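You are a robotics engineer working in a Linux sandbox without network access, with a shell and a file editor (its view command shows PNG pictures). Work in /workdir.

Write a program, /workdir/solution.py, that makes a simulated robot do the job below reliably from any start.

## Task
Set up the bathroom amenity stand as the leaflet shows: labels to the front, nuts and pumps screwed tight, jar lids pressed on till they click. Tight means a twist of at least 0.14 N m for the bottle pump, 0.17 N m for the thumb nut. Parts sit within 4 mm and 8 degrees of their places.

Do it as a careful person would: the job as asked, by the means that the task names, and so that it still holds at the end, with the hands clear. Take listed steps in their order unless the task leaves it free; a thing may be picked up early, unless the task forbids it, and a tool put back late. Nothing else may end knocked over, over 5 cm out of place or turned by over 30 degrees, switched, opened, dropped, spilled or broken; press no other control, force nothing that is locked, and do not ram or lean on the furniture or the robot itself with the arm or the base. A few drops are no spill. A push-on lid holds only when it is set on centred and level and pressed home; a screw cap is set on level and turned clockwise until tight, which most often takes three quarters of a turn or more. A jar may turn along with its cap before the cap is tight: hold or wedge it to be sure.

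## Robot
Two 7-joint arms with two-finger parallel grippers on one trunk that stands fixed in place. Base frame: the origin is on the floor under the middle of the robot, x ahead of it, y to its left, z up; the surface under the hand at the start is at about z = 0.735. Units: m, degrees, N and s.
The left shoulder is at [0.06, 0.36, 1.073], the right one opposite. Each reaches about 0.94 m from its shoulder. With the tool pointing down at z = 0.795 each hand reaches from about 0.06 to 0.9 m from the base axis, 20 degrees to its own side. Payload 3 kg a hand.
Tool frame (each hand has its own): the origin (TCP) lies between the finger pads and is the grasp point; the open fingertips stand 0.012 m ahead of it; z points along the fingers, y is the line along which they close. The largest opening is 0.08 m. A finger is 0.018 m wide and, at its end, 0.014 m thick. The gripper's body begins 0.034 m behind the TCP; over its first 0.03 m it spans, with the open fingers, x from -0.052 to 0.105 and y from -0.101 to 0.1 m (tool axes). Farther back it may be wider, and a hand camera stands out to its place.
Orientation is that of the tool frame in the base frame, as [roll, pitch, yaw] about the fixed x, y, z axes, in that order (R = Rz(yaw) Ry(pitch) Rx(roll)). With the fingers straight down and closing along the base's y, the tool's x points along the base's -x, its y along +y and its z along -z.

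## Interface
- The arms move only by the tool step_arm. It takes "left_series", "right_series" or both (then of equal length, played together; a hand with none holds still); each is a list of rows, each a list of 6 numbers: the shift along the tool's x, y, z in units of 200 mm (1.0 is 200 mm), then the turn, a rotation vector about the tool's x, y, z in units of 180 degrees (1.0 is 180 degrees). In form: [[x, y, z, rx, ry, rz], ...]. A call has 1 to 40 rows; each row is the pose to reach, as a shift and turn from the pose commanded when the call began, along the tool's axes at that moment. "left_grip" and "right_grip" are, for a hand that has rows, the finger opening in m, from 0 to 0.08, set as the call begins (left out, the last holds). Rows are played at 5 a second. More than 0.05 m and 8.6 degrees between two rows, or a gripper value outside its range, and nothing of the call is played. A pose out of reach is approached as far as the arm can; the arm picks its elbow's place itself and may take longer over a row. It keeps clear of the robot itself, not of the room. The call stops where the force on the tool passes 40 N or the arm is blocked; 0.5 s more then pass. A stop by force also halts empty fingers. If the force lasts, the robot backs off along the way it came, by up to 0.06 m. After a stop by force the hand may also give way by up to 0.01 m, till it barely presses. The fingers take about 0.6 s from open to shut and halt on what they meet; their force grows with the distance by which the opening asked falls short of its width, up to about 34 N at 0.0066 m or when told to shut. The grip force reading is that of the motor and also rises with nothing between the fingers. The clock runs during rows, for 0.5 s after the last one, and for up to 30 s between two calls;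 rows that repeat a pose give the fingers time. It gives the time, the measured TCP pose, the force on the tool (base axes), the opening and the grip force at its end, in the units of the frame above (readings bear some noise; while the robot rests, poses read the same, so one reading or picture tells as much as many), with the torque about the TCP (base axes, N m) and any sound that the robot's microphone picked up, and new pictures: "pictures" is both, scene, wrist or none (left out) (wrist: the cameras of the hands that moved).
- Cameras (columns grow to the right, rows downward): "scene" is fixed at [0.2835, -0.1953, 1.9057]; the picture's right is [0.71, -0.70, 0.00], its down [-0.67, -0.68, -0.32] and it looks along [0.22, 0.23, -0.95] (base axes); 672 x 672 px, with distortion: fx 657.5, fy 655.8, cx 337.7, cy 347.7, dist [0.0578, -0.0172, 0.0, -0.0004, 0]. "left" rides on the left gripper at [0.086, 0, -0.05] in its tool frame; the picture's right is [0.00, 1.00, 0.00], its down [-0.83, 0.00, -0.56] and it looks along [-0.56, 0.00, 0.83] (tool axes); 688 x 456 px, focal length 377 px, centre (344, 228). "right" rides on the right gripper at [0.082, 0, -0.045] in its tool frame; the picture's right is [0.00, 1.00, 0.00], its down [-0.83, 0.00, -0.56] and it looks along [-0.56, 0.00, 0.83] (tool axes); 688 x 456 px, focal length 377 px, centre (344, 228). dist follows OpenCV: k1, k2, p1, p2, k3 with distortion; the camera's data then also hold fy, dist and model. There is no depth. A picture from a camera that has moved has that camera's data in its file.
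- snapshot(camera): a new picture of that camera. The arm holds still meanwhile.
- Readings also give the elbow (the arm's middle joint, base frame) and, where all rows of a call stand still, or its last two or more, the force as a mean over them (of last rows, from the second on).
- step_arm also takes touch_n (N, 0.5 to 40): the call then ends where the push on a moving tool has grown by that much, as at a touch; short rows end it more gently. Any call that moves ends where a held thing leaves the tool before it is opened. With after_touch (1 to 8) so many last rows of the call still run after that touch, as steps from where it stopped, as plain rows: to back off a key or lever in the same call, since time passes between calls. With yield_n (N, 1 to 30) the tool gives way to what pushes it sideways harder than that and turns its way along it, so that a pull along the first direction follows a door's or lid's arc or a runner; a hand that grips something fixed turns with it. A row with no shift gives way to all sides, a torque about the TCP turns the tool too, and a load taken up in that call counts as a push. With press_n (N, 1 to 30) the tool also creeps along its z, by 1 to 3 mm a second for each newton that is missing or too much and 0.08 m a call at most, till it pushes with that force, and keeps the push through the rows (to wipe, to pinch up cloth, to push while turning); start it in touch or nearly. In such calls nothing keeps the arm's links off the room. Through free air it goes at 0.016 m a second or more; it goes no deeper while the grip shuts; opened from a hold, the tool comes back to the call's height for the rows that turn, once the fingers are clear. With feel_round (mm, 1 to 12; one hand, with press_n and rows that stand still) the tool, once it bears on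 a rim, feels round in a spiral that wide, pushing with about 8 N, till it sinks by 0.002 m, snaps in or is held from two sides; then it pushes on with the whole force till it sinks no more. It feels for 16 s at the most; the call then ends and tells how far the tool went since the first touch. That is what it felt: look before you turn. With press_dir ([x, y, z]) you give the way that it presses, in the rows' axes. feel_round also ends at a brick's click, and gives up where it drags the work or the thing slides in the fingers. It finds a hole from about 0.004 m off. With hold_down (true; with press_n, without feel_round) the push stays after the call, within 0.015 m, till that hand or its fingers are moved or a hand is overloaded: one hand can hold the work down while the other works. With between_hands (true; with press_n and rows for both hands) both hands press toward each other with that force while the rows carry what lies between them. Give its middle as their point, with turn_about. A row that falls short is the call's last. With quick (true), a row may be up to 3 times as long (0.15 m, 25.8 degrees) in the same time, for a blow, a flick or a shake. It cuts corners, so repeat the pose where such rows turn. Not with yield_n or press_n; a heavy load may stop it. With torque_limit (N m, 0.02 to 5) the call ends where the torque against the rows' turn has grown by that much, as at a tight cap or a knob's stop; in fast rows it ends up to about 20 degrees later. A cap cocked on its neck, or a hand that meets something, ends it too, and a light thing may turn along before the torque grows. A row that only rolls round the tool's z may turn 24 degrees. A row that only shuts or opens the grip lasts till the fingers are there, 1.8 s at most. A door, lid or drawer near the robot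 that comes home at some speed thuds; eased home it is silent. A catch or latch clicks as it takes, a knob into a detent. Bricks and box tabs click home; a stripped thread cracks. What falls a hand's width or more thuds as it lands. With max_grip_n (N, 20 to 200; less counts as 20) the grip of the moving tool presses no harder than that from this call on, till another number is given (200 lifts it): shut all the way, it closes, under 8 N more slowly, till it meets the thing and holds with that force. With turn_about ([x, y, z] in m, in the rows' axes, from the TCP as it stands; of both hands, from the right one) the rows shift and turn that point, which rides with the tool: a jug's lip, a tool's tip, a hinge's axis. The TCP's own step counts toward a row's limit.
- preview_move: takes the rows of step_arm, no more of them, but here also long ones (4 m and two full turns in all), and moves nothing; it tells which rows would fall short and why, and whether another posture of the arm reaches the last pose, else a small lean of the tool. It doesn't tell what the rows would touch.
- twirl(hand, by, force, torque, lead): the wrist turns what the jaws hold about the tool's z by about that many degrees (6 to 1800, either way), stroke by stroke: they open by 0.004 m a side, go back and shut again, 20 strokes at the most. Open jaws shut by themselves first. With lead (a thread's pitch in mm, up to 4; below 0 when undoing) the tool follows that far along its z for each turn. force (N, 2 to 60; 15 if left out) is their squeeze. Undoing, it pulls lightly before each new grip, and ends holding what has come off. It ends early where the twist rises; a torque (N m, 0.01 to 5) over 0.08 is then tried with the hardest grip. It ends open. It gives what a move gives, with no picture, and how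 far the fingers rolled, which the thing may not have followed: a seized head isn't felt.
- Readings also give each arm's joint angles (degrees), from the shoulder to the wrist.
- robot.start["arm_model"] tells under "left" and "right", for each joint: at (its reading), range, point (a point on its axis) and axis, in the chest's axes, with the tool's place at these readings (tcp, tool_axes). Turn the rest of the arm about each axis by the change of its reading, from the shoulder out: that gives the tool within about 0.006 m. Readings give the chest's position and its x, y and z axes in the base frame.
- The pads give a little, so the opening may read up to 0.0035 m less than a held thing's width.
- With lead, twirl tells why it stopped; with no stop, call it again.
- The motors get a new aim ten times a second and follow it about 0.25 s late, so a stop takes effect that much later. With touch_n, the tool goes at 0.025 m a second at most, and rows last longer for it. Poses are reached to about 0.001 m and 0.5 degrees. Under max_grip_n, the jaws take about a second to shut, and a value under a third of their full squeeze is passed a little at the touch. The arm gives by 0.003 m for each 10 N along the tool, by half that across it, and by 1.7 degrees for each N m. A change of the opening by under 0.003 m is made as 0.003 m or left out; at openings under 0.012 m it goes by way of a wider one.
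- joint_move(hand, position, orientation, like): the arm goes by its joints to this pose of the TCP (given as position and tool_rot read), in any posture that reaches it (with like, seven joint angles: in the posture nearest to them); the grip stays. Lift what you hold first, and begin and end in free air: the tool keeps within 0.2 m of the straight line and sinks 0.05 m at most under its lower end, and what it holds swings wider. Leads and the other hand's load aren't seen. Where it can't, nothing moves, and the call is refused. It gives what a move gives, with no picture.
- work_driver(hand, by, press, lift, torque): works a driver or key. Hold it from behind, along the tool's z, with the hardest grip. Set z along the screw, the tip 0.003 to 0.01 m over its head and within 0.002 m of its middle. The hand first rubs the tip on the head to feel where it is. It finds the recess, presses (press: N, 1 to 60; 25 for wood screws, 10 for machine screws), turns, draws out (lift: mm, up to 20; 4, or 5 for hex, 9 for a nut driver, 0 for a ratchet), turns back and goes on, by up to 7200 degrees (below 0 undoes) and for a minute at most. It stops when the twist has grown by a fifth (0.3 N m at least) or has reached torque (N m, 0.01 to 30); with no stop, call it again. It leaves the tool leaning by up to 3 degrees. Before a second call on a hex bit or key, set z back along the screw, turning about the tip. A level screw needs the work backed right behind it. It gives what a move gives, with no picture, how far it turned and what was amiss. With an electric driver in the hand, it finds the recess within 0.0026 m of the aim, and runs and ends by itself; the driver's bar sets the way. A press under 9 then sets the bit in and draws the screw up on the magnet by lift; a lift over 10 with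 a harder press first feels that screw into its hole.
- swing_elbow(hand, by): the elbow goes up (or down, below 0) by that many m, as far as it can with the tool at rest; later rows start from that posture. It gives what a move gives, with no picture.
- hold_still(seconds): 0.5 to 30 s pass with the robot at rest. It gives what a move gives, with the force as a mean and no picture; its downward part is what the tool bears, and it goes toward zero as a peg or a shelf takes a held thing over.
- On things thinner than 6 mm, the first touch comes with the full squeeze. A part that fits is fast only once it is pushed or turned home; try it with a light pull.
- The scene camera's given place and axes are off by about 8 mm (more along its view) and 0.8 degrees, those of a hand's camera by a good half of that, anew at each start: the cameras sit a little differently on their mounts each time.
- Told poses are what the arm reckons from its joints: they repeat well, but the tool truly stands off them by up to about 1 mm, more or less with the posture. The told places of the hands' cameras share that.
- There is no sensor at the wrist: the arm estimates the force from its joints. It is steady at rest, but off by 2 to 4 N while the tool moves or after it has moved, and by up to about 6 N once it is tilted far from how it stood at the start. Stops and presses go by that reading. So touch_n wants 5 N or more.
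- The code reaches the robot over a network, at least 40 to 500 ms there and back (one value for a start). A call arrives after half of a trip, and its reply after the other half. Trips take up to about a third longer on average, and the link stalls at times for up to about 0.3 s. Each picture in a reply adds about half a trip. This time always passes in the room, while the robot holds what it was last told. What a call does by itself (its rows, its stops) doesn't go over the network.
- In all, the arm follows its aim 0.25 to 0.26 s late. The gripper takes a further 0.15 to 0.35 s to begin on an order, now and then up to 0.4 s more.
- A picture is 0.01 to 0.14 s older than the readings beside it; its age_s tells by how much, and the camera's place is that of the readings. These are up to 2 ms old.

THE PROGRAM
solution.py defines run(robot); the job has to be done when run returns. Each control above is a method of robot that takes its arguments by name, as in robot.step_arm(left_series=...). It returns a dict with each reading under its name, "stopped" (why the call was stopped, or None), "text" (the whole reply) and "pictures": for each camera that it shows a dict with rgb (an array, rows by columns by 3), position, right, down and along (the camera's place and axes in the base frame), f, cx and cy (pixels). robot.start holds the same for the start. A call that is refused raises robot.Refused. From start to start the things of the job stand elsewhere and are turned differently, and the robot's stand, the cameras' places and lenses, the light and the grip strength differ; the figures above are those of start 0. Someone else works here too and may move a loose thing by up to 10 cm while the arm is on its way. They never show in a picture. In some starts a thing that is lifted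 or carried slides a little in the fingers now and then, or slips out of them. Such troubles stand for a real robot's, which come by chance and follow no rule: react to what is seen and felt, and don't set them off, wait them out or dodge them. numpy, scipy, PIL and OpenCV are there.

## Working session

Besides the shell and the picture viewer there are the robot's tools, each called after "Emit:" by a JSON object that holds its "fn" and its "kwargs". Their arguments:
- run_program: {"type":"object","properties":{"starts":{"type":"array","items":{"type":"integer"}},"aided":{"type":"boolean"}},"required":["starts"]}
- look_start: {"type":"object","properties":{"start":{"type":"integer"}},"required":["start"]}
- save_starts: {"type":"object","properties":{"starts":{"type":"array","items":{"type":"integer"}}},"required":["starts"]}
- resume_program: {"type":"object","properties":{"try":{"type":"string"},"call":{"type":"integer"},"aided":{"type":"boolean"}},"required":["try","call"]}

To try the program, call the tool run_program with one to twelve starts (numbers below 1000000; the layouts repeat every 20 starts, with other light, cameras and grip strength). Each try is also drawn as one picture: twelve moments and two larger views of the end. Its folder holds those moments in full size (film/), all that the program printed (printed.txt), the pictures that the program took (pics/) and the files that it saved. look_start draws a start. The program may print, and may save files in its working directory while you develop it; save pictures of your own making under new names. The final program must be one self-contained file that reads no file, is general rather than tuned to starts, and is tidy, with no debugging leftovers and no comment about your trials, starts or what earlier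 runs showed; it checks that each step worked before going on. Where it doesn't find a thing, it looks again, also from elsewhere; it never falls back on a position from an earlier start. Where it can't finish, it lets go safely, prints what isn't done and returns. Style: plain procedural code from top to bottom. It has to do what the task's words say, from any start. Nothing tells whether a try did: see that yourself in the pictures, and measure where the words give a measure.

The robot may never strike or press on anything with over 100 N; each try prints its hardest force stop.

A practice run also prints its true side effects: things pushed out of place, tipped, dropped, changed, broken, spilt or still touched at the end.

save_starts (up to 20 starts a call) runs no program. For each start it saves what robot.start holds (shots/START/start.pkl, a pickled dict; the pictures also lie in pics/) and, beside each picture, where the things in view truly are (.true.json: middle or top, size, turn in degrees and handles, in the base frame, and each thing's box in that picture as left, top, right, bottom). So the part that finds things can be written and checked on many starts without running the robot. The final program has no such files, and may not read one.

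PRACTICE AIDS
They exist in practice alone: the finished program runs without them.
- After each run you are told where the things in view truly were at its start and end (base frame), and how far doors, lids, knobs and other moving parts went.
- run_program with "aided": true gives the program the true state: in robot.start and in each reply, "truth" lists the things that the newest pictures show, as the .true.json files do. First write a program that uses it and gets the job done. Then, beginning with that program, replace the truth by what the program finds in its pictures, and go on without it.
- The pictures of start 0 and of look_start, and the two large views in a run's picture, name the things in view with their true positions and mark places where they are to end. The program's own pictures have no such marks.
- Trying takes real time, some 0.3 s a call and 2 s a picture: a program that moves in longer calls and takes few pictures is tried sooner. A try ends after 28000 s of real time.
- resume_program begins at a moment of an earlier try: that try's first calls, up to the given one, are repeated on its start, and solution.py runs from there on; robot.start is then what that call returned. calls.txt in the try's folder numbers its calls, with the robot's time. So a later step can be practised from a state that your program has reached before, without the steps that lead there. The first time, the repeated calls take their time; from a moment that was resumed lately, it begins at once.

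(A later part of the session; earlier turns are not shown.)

View /tmp/m0.png

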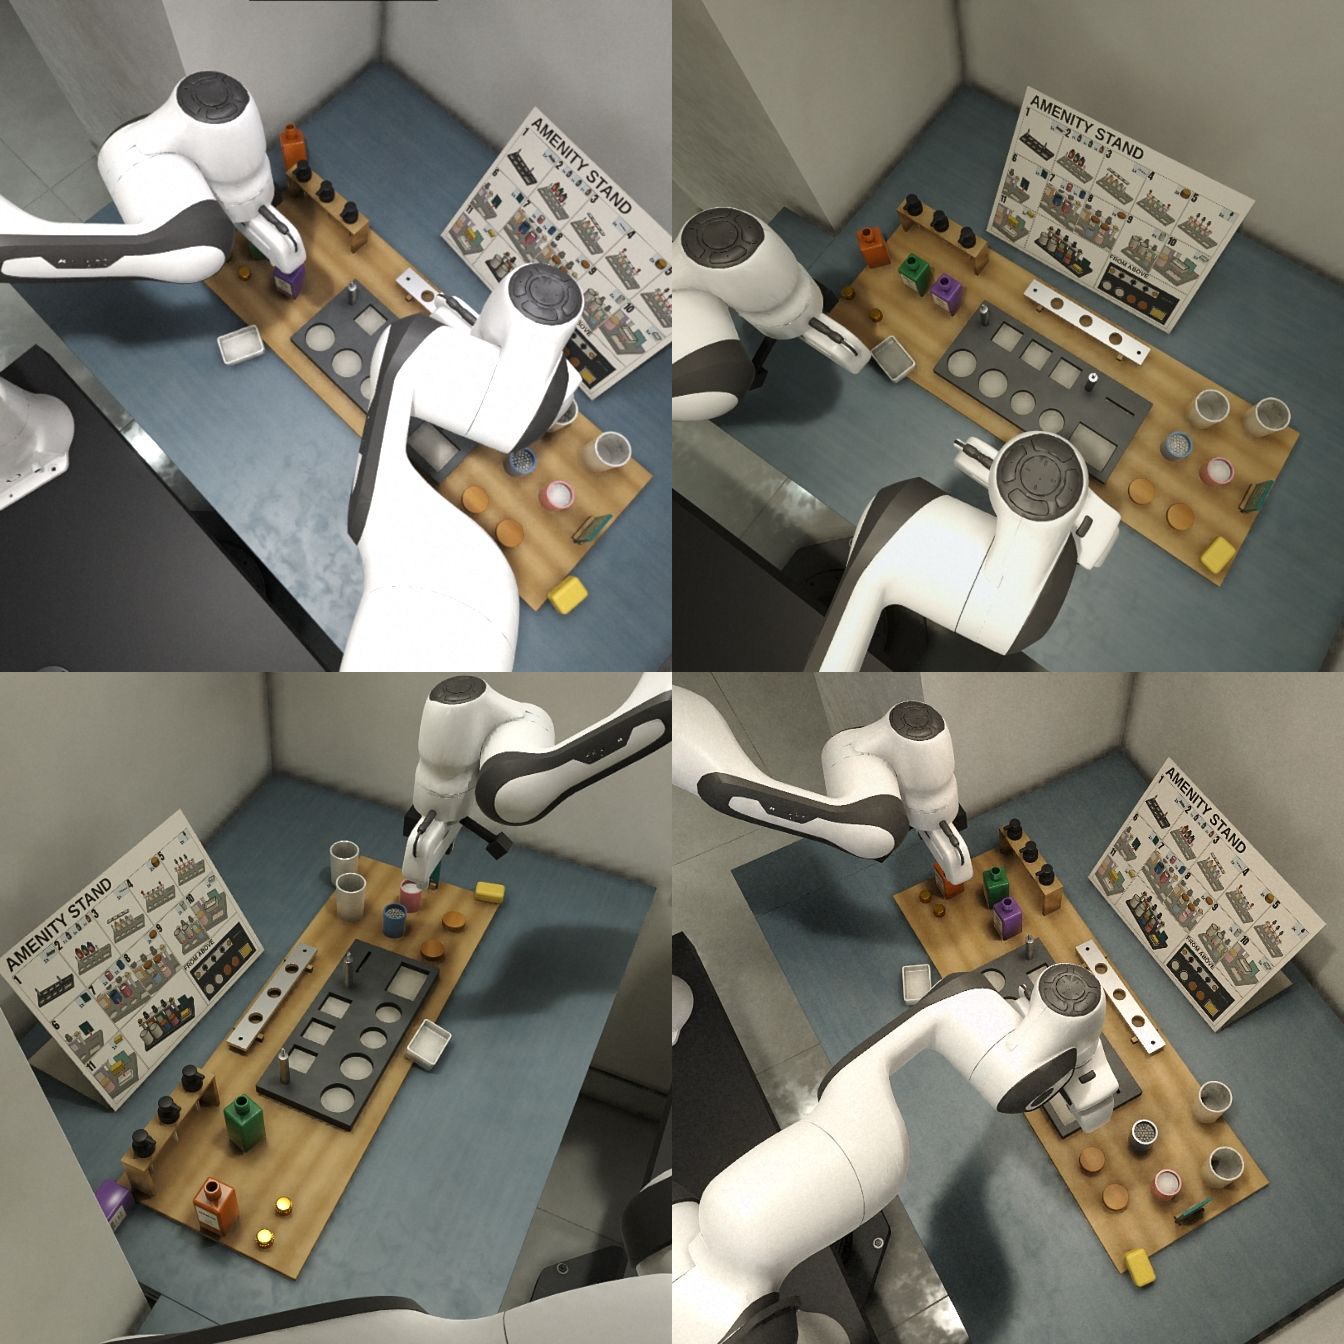

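```bash
cd /workdir; cat > /tmp/t.py <<'E'
import json,pickle
for s in range(20):
    th={}
    for c in ['scene','left','right']:
        for t in json.load(open(f'shots/{s}/pics/000_{c}.true.json'))['things']:
            th[(t['name'],tuple(t['centre']))]=t
    bar=[t for t in th.values() if t['name']=='locking bar'][0]
    bx,by=bar['centre'][:2]
    print('==',s,'bar',bar['centre'],bar['yaw'],len(th))
    out=[]
    for k in sorted(th):
        t=th[k]; c=t['centre']
        if t['name']=='locking bar': continue
        if t['yaw']==-90 and t['tilt']==0 and t['name'] in('bottle pump','cotton bud jar','cotton pad jar','thumb nut'): continue
        if t['name']=='small sign' and t['yaw']==0: continue
        n=t['name'].replace(' bottle','').replace('body ','').replace('tooth ','').replace('thumb ','').replace('cotton ','').replace('shower ','')
        out.append(f"{n}({(c[0]-bx)*1000:.0f},{(c[1]-by)*1000:.0f},{c[2]*1000:.0f} y{t['yaw']:.0f}"+(f" T{t['tilt']}" if t['tilt'] else '')+')')
    print('  ',' '.join(out))
E
python3 /tmp/t.py
```

```text
== 0 bar [0.74, -0.02, 0.76] -90.0 16
   lotion(-162,265,795 y-76) shampoo(31,461,790 y147 T19) gel(-148,360,795 y-126) soap bar(-220,-446,753 y-8 T15) soap dish(-311,240,752 y155 T6) mug(-16,-240,783 y33) mug(-9,-342,783 y-169)
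== 1 bar [0.84, -0.17, 0.76] -90.0 16
   lotion(-108,242,795 y-90) shampoo(-107,420,795 y140) gel(-108,316,795 y-90) soap bar(-235,-399,757 y-12) soap dish(-263,260,756 y-106) nut(-203,418,752 y50) mug(-36,-266,783 y-109) mug(7,-356,783 y139)
== 2 bar [0.84, -0.02, 0.76] -90.0 16
   lotion(14,481,757 y91 T90) shampoo(-135,401,795 y-180) gel(-100,265,795 y-18) soap bar(-249,-426,757 y13) soap dish(-284,-22,754 y88 T15) mug(-22,-262,783 y-90) mug(31,-342,783 y84)
== 3 bar [0.84, -0.07, 0.76] -90.0 16
   lotion(-108,242,795 y-90) pad jar(-133,-347,770 y-118) shampoo(-163,385,795 y-87) gel(-93,315,795 y167) soap bar(-243,-436,756 y83 T16) soap dish(-324,219,747 y-114) nut(-219,389,752 y115) mug(-38,-371,783 y-128) mug(15,-267,783 y160)
== 4 bar [0.74, -0.02, 0.76] -90.0 16
   lotion(-141,248,795 y91) pad jar(-111,-321,770 y100) shampoo(-85,424,795 y91) gel(-113,343,795 y-64) soap bar(-219,-442,755 y114 T12) soap dish(-210,265,756 y-90) nut(-199,411,752 y-56) mug(-28,-383,783 y-110) mug(28,-270,783 y106)
== 5 bar [0.74, -0.07, 0.76] -90.0 16
   lotion(-124,308,795 y9) shampoo(-130,510,757 y0 T90) gel(-127,375,795 y99) soap bar(-270,-421,757 y-118) soap dish(-210,265,756 y-90) nut(-196,397,752 y8) mug(-4,-286,783 y-104) mug(103,-368,762 y-73 T88)
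== 6 bar [0.79, -0.12, 0.76] -90.0 16
   lotion(-142,265,795 y0) shampoo(-80,355,795 y66) gel(-84,481,757 y0 T90) soap bar(-197,-408,757 y-43) soap dish(-210,243,756 y99) mug(-43,-270,783 y47) mug(-20,-449,779 y176 T16)
== 7 bar [0.79, 0.08, 0.76] -90.0 16
   lotion(-174,268,795 y-63) shampoo(-118,493,757 y93 T90) gel(-118,344,795 y96) soap bar(-247,-435,756 y-118 T15) soap dish(-287,68,753 y-94 T13) nut(-209,329,752 y73) mug(-30,-457,778 y-13 T12) mug(17,-347,783 y-136)
== 8 bar [0.79, -0.12, 0.76] -90.0 16
   lotion(-22,481,757 y-180 T90) bud jar(-126,-248,770 y106) pad jar(-110,-352,770 y130) shampoo(-139,381,795 y-176) gel(-108,316,795 y-90) soap bar(-294,-420,754 y-166 T11) soap dish(-310,195,752 y-62 T7) nut(-198,331,752 y59) mug(-29,-427,783 y110) mug(-22,-262,783 y-90)
== 9 bar [0.74, -0.12, 0.76] -90.0 16
   lotion(-172,285,795 y76) bud jar(-126,-251,770 y90) shampoo(-139,423,795 y-133) gel(-108,316,795 y-90) soap bar(-271,-404,757 y150) soap dish(-278,255,756 y82 T16) mug(-29,-384,783 y-86) mug(23,-235,783 y98)
== 10 bar [0.74, -0.02, 0.76] -90.0 16
   lotion(-108,242,795 y-90) shampoo(-108,479,757 y132 T90) gel(-79,320,795 y-120) soap bar(-226,-452,753 y164 T18) soap dish(-210,265,756 y-90) nut(-194,353,752 y-157) mug(-1,-237,783 y-175) mug(101,-438,762 y-90 T88)
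== 11 bar [0.74, -0.17, 0.76] -90.0 16
   lotion(-138,231,795 y148) shampoo(-118,420,795 y25) gel(-83,317,795 y-19) soap bar(-245,-446,754 y-77 T12) soap dish(-306,252,752 y-163 T7) mug(-53,-502,762 y162 T88) mug(-33,-267,783 y-6)
== 12 bar [0.79, 0.03, 0.76] -90.0 16
   lotion(-78,232,795 y-96) shampoo(-146,236,795 y-162) gel(-139,330,795 y1) soap bar(-263,-419,757 y-3) soap dish(-291,210,753 y-92 T12) mug(-47,-241,783 y22) mug(18,-342,783 y92)
== 13 bar [0.84, 0.03, 0.76] -90.0 16
   lotion(-108,242,795 y-90) shampoo(-153,495,757 y-152 T90) gel(-121,319,795 y-173) soap bar(-203,-447,754 y-37 T11) soap dish(-279,255,755 y-44 T11) mug(15,-413,783 y38) mug(24,-305,783 y-80)
== 14 bar [0.74, -0.07, 0.76] -90.0 16
   lotion(-108,242,795 y-90) shampoo(-104,417,795 y-53) gel(-79,312,795 y-60) soap bar(-223,-426,757 y-55) soap dish(-202,246,756 y81) nut(-199,392,752 y110) mug(-43,-237,783 y-87) mug(6,-346,783 y173)
== 15 bar [0.84, -0.12, 0.76] -90.0 16
   lotion(-161,253,795 y113) shampoo(-143,426,795 y23) gel(-108,316,795 y-90) soap bar(-365,-446,748 y-35) soap dish(-294,171,753 y82 T11) mug(-38,-392,783 y-123) mug(22,-225,783 y69)
== 16 bar [0.84, -0.02, 0.76] -90.0 16
   lotion(-108,242,795 y-90) bud jar(-130,-261,770 y132) shampoo(-100,484,757 y150 T90) gel(-108,316,795 y-90) soap bar(-252,-449,753 y-7 T17) soap dish(-210,265,756 y-90) mug(9,-348,783 y45) mug(30,-259,783 y18)
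== 17 bar [0.74, -0.17, 0.76] -90.0 16
   lotion(-108,242,795 y-90) shampoo(-122,495,757 y-165 T90) gel(-83,366,795 y21) soap bar(-267,-421,757 y-113) soap dish(-291,240,753 y-91 T12) mug(-32,-425,783 y-92) mug(22,-246,783 y59)
== 18 bar [0.84, -0.07, 0.76] -90.0 16
   lotion(-139,241,795 y83) pad jar(-104,-338,770 y21) shampoo(-104,424,795 y92) gel(-108,316,795 y-90) soap bar(-244,-425,757 y-134) soap dish(-210,265,756 y-90) nut(-218,357,752 y82) mug(-5,-279,783 y-68) mug(-3,-416,783 y-59)
== 19 bar [0.79, -0.02, 0.76] -90.0 16
   lotion(-172,246,795 y6) shampoo(-135,457,791 y140 T12) gel(-149,349,795 y161) soap bar(-212,-409,757 y27) soap dish(-292,253,753 y65 T9) mug(13,-329,783 y-54) mug(22,-221,783 y1)
```

View /tmp/m1.png

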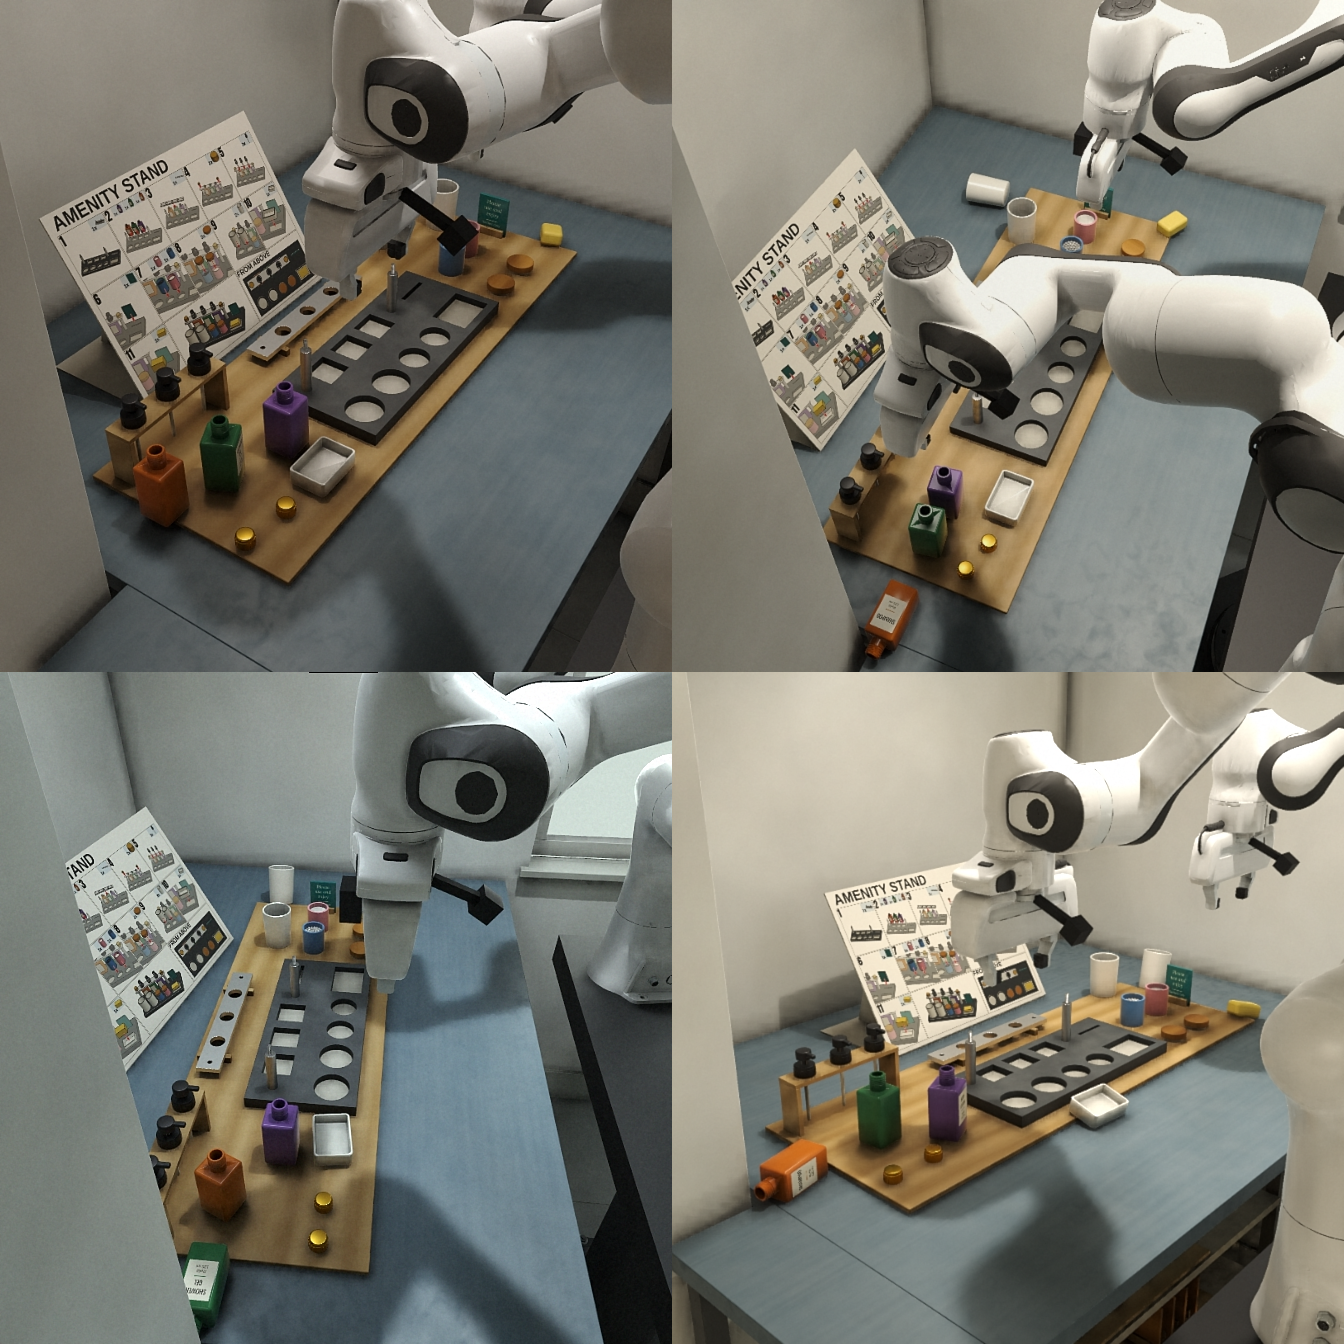

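View /tmp/m2.png

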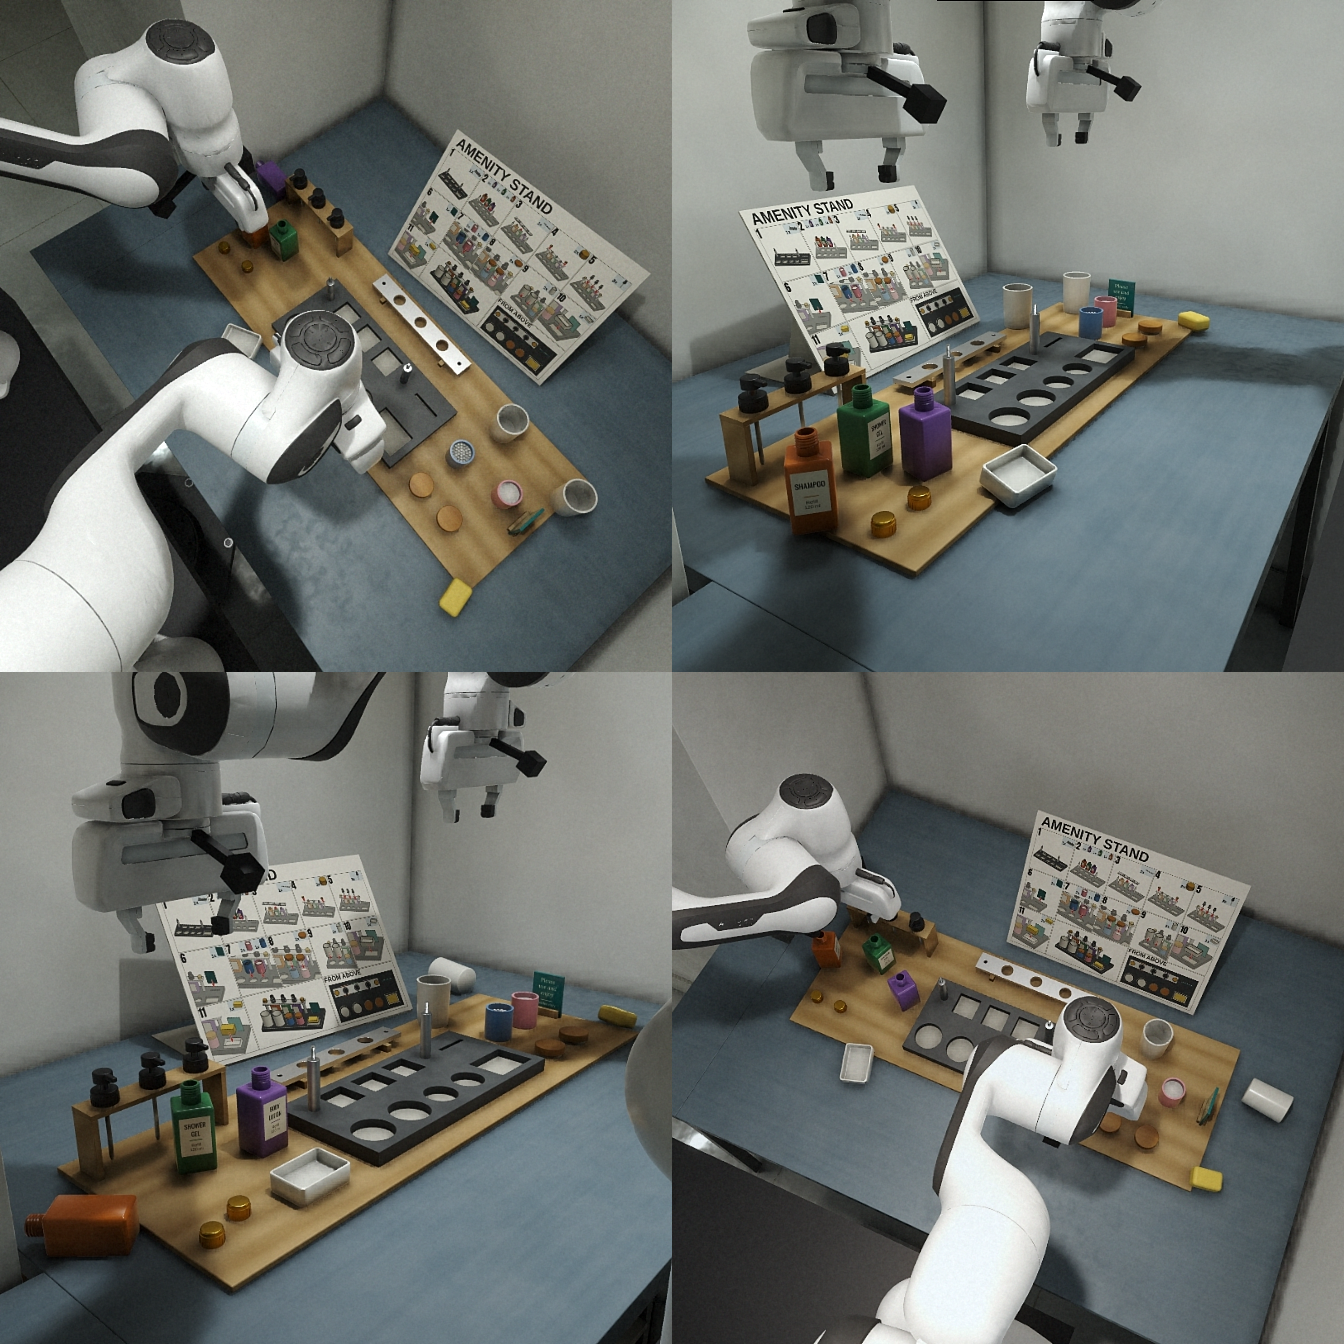

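View /tmp/m3.png

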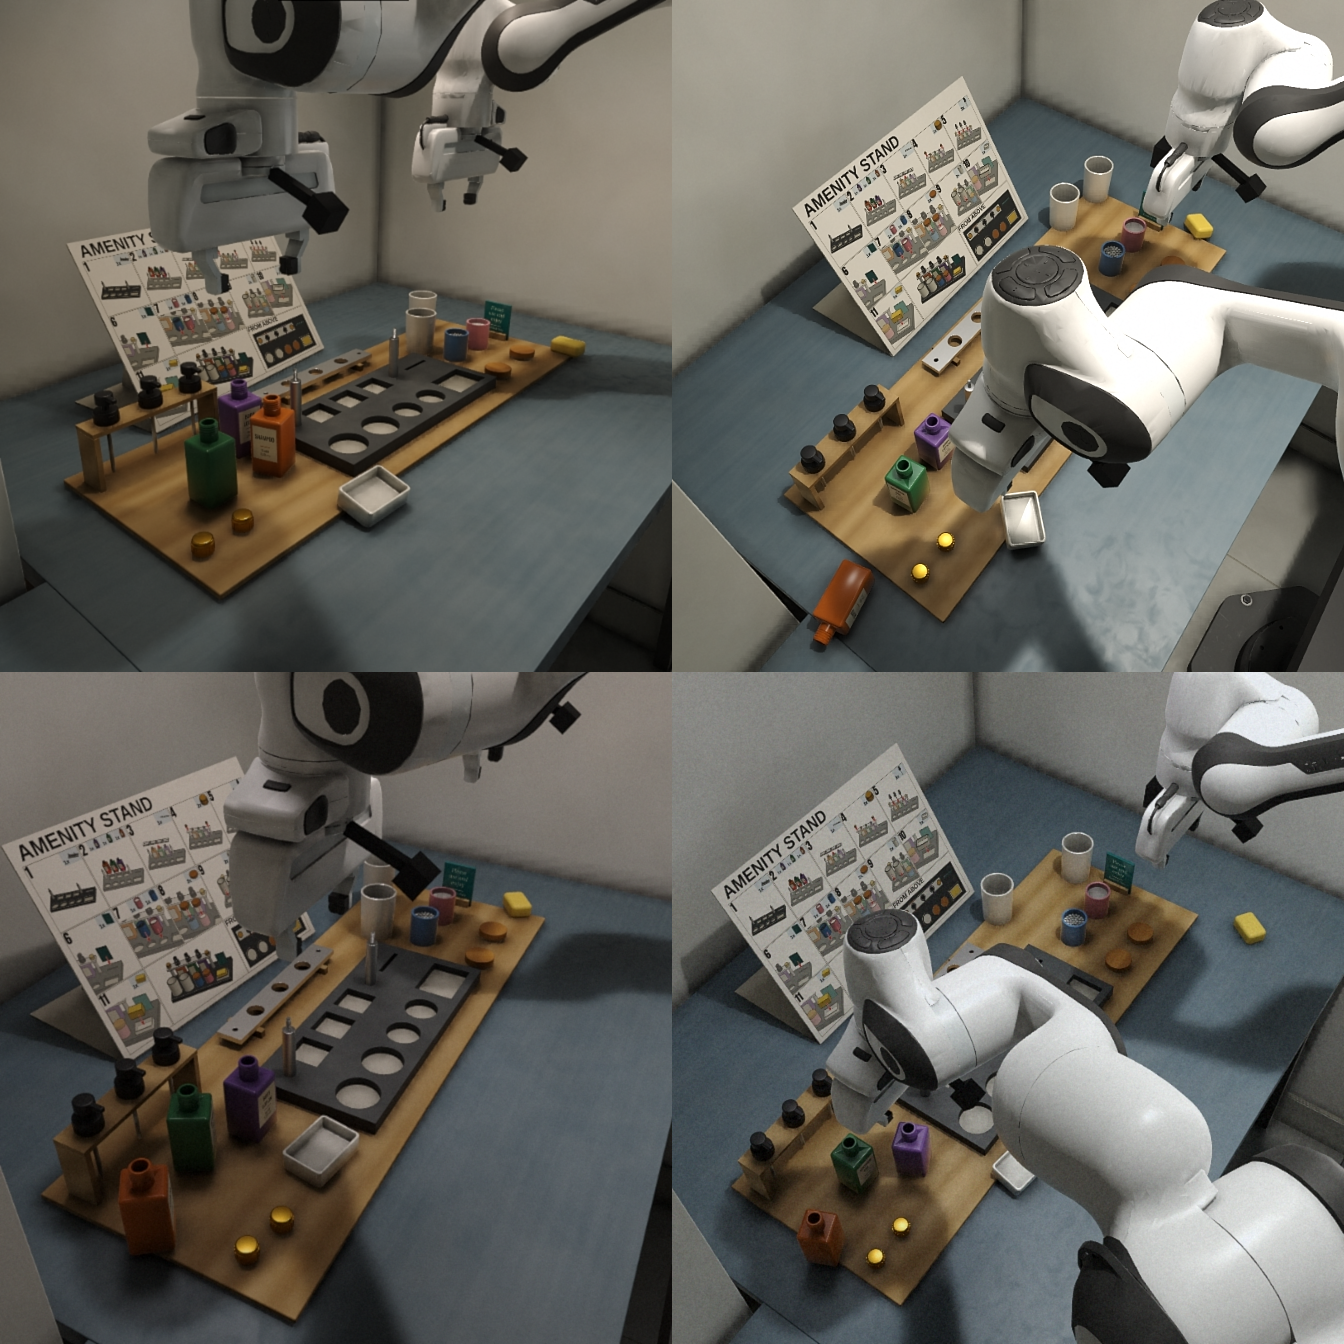

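View /tmp/m4.png

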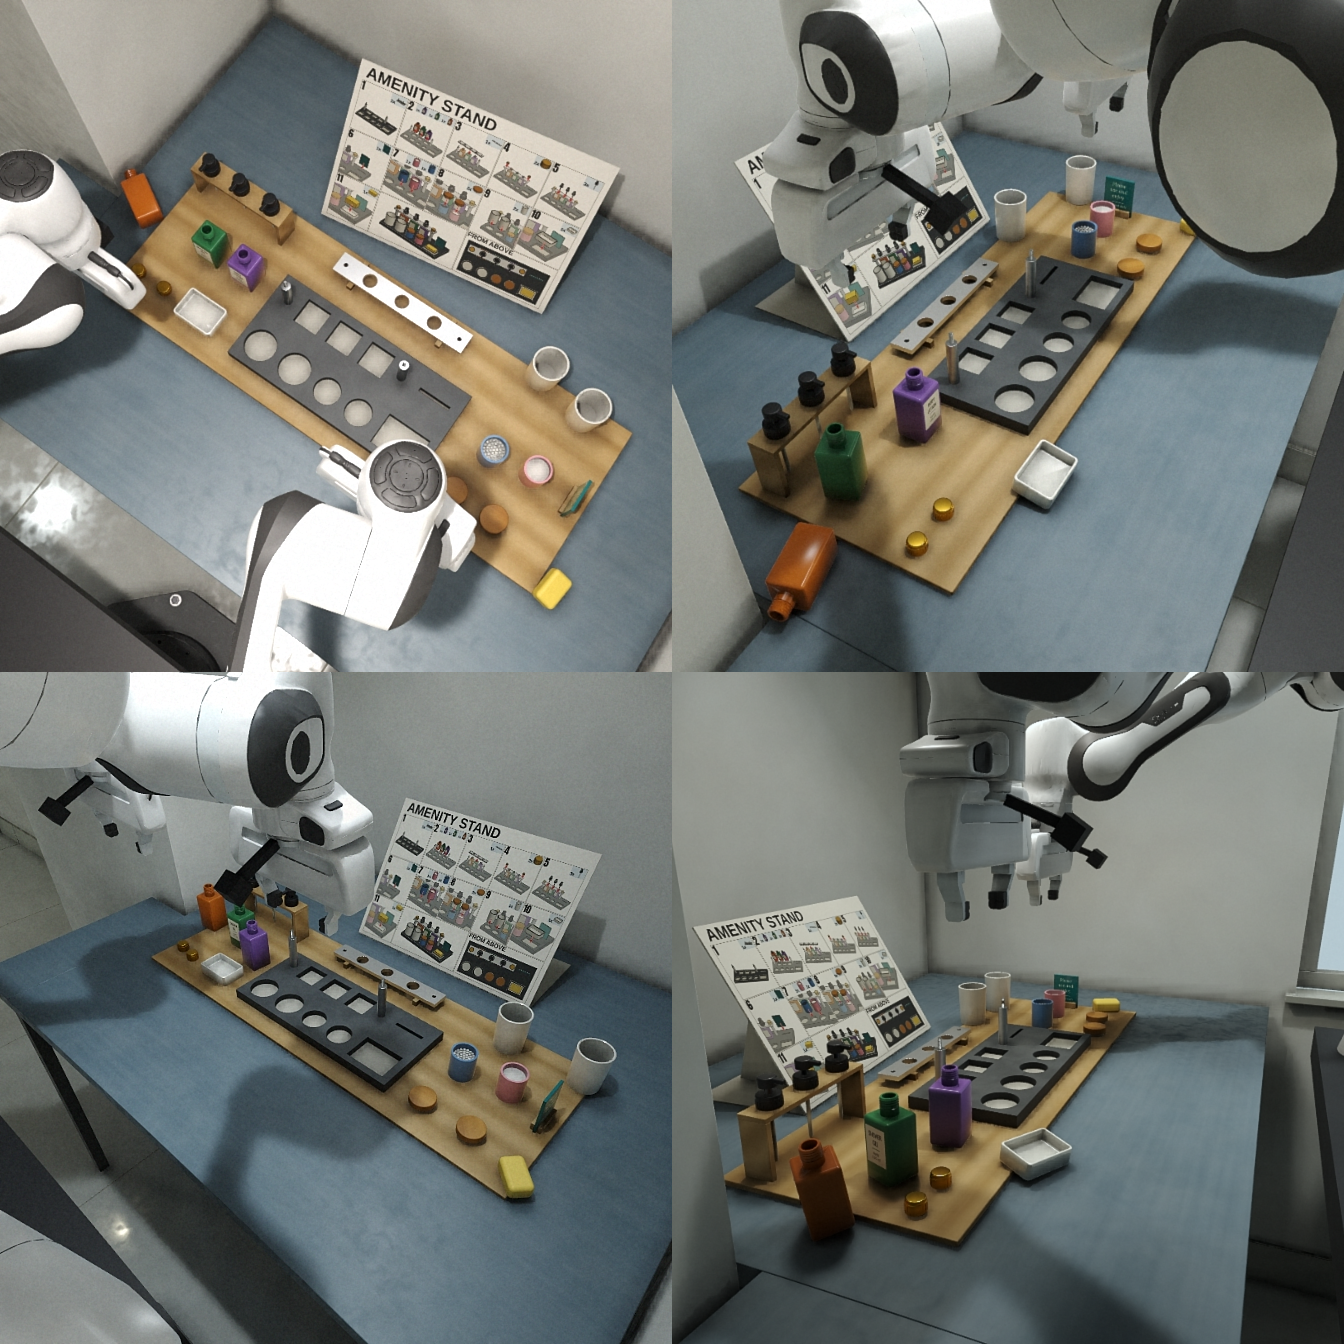

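```bash
mkdir -p /workdir/dev; cd /workdir; cat > dev/base0.py <<'E'
import numpy as np, cv2, time, pickle
from scipy.spatial.transform import Rotation as Rot
DOWN=np.array([[-1.,0,0],[0,1,0],[0,0,-1]])
def Rz(a): return Rot.from_euler('z',a,degrees=True).as_matrix()
def Ry(a): return Rot.from_euler('y',a,degrees=True).as_matrix()
def Rx(a): return Rot.from_euler('x',a,degrees=True).as_matrix()
S={}
def pose(h):
    r=S['r']; return np.array(r[h+'_position']),Rot.from_euler('xyz',r[h+'_tool_rot'],degrees=True).as_matrix()
def rows(h,p,R,step=0.04,ang=8):
    p0,R0=pose(h)
    d=R0.T@(np.array(p)-p0); rv=Rot.from_matrix(R0.T@R).as_rotvec()
    n=int(max(1,np.ceil(np.linalg.norm(d)/step),np.ceil(np.degrees(np.linalg.norm(rv))/ang)))
    return [list(d*k/n/0.2)+list(rv*k/n/np.pi) for k in range(1,n+1)]
def go(h,p,R,step=0.04,grip=None,ang=8,**kw):
    a={h+'_series':rows(h,p,R,step,ang)}
    if grip is not None: a[h+'_grip']=grip
    S['r']=S['robot'].step_arm(**a,**kw)
    r=S['r']
    print(h,'t',r['time_s'],'err',np.round((pose(h)[0]-p)*1000,1),np.round(np.degrees(Rot.from_matrix(pose(h)[1]@R.T).as_rotvec()),2),r['stopped'],r[h+'_wrist_force'],r[h+'_joint angles'])
    return r
def snap(h):
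    r=S['robot'].snapshot(camera=h); S['r']=r if 'left_position' in r else S['r']; return r
E
cat dev/base0.py - > solution.py <<'E'
def run(robot):
    S['robot']=robot; S['r']=robot.start
    import os; print(os.getcwd(), os.listdir('.'), dir(robot))
    go('right',[0.5,-0.45,1.05],DOWN)
    R=Ry(-25)@DOWN
    r=go('left',[0.66,0.0,1.08],R,pictures='wrist'); print(r['text'])
    for y in (0.1,-0.01,-0.12):
        for x,z in ((0.78,1.06),(0.73,0.97)):
            go('left',[x,y,z],R,pictures='wrist')
    r=snap('left'); print(r['text'],r.keys())
    r=snap('scene')
E
```

```text
(no output)
```

Emit:
{"fn": "run_program", "kwargs": {"starts": [0]}}

```text
start 0: the program ran to its end; ended at 19 s after 10 calls; force stops 0; side effects: none; picture: runs/002_start0/film.png
truly, at the start (base frame, m): tooth mug middle [0.724, -0.26, 0.783], turned 33.0 degrees; tooth mug middle [0.731, -0.362, 0.783], turned -169.0 degrees; cotton bud jar middle [0.622, -0.275, 0.77], turned -90.0 degrees; cotton pad jar middle [0.622, -0.353, 0.77], turned -90.0 degrees; soap dish middle [0.429, 0.22, 0.752], turned 155.0 degrees; small sign middle [0.62, -0.425, 0.781], turned 0.0 degrees; shampoo bottle middle [0.771, 0.441, 0.79], turned 147.0 degrees; shower gel bottle middle [0.592, 0.34, 0.795], turned -126.0 degrees; body lotion bottle middle [0.578, 0.245, 0.795], turned -76.0 degrees; locking bar middle [0.74, -0.02, 0.76], turned -90.0 degrees; soap bar middle [0.52, -0.466, 0.753], turned -8.0 degrees; bottle pump middle [0.725, 0.365, 0.807], turned -90.0 degrees; bottle pump middle [0.725, 0.303, 0.807], turned -90.0 degrees; bottle pump middle [0.725, 0.241, 0.807], turned -90.0 degrees; thumb nut middle [0.53, 0.38, 0.752], turned -90.0 degrees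; thumb nut middle [0.53, 0.325, 0.752], turned -90.0 degrees
truly, at the end (base frame, m): tooth mug middle [0.724, -0.26, 0.783], turned 33.0 degrees; tooth mug middle [0.731, -0.362, 0.783], turned -169.0 degrees; cotton bud jar middle [0.622, -0.275, 0.77], turned -90.0 degrees; cotton pad jar middle [0.622, -0.353, 0.77], turned -90.0 degrees; soap dish middle [0.429, 0.22, 0.752], turned 155.0 degrees; small sign middle [0.62, -0.425, 0.781], turned 0.0 degrees; shampoo bottle middle [0.771, 0.441, 0.79], turned 147.0 degrees; shower gel bottle middle [0.592, 0.34, 0.795], turned -126.0 degrees; locking bar middle [0.74, -0.02, 0.76], turned -90.0 degrees; soap bar middle [0.52, -0.466, 0.753], turned -8.0 degrees; bottle pump middle [0.725, 0.365, 0.807], turned -90.0 degrees; bottle pump middle [0.725, 0.303, 0.807], turned -90.0 degrees; bottle pump middle [0.725, 0.241, 0.807], turned -90.0 degrees; jar lid middle [0.525, -0.265, 0.753], turned -90.0 degrees; jar lid middle [0.525, -0.34, 0.753], turned -90.0 degrees; amenity stand leaflet middle [0.931, -0.099, 0.868], turned -97.0 degrees
/workdir/runs/002_start0 ['.link', 'solution.py', 'printed.txt', 'pics'] ['Refused', '__class__', '__delattr__', '__dict__', '__dir__', '__doc__', '__eq__', '__firstlineno__', '__format__', '__ge__', '__getattr__', '__getattribute__', '__getstate__', '__gt__', '__hash__', '__init__', '__init_subclass__', '__le__', '__lt__', '__module__', '__ne__', '__new__', '__reduce__', '__reduce_ex__', '__repr__', '__setattr__', '__sizeof__', '__static_attributes__', '__str__', '__subclasshook__', '__weakref__', '_answer', '_n', 'start']
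right t 2.3 err [-0.3 -0.3  0.5] [ 0.1 -0.1  0. ] None [-1.7, 0.6, 1.0] [1.1, -15.9, -12.3, 138.9, -3.8, 56.7, -8.6]
left t 5.3 err [-0.1  1.2  1.1] [-0.09  0.   -0.14] None [-2.0, 0.0, -2.2] [19.3, 16.7, 15.1, 102.0, -26.0, 43.2, 49.1]
time_s: 5.3
left_position: [0.6599, 0.0012, 1.0811]
left_tool_rot: [-179.9, 25.0, 179.9]
left_wrist_force: [-2.0, 0.0, -2.2]
left_moment: [-0.06, -0.33, -0.05]
left_gripper_width: 0.08
left_gripper_force: 0.2
left_joint angles: [19.3, 16.7, 15.1, 102.0, -26.0, 43.2, 49.1]
left_elbow: [0.2109, 0.285, 1.3531]
right_position: [0.5001, -0.4498, 1.0504]
right_tool_rot: [-180.0, 0.0, 179.9]
right_wrist_force: [-0.8, 2.8, 1.0]
right_moment: [-0.31, 0.04, 0.04]
right_gripper_width: 0.08
right_gripper_force: 0.1
right_joint angles: [1.1, -15.9, -12.2, 138.8, -4.0, 56.8, -8.3]
right_elbow: [0.0519, -0.378, 1.3989]
left joints allow a turn about the tool's z of: [270.0, -70.0]
chest position: [0.0, -0.0001, 1.0729]
chest axes: [[1.0, 0.0, 0.0], [0.0, 1.0, 0.0], [0.0, 0.0, 1.0]]
left t 7.8 err [-0.6 -1.6 -1. ] [ 0.  -0.  -0.1] None [0.1, 0.1, -1.8] [11.1, 29.0, 12.3, 87.6, -21.8, 42.2, 34.0]
left t 9.5 err [-0.3 -0.2  0.6] [-0.09 -0.1  -0.14] None [-0.6, -2.3, -3.0] [13.3, 26.9, 9.0, 104.1, -27.4, 28.2, 42.3]
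left t 11.4 err [ 0.5 -0.6 -0.9] [-0.   0.1  0.3] None [-1.2, -0.7, -2.5] [21.9, 39.5, 10.7, 70.0, -24.3, 51.1, 41.3]
left t 13.9 err [0.8 1.4 0.4] [-0.  0. -0.] None [-0.2, -1.4, -1.1] [23.3, 35.2, 8.2, 89.7, -28.8, 36.5, 49.7]
left t 16.0 err [-2.5  7.  -5.3] [ 0.   0.1 -0. ] None [0.4, -2.7, -2.1] [34.5, 63.8, 6.3, 27.4, -21.5, 69.5, 40.4]
left t 17.9 err [-0.5 -0.3 -0.2] [-0.  0.  0.] None [-0.1, -1.0, -1.6] [34.6, 48.2, 5.1, 67.0, -25.8, 47.3, 52.0]
taken dict_keys(['stopped', 'text', 'taken', 'pictures'])
```

```bash
cd /workdir/runs/002_start0; ls . pics; cat calls.txt | cut -c1-200; python3 -c "
from PIL import Image
import glob
f=sorted(glob.glob('pics/*left.png'));print(f)
im=Image.new('RGB',(688*2,456*3))
for i,n in enumerate(f[-7:-1]):
    im.paste(Image.open(n).rotate(180),((i%2)*688,(i//2)*456))
im.save('/tmp/a.png')"
```

```text
.:
calls.txt
film
film.png
pics
printed.txt
solution.py

pics:
000_left.json
000_left.png
000_right.json
000_right.png
000_scene.json
000_scene.png
002_left.json
002_left.png
004_left.json
004_left.png
005_left.json
005_left.png
006_left.json
006_left.png
008_left.json
008_left.png
009_left.json
009_left.png
010_left.json
010_left.png
012_left.json
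012_left.png
013_scene.json
013_scene.png
1 2.3 s step_arm
2 5.3 s step_arm
3 7.8 s step_arm
4 9.5 s step_arm
5 11.4 s step_arm
6 13.9 s step_arm
7 16.0 s step_arm
8 17.9 s step_arm
9 18.4 s snapshot
10 19.0 s snapshot
['pics/000_left.png', 'pics/002_left.png', 'pics/004_left.png', 'pics/005_left.png', 'pics/006_left.png', 'pics/008_left.png', 'pics/009_left.png', 'pics/010_left.png', 'pics/012_left.png']
```

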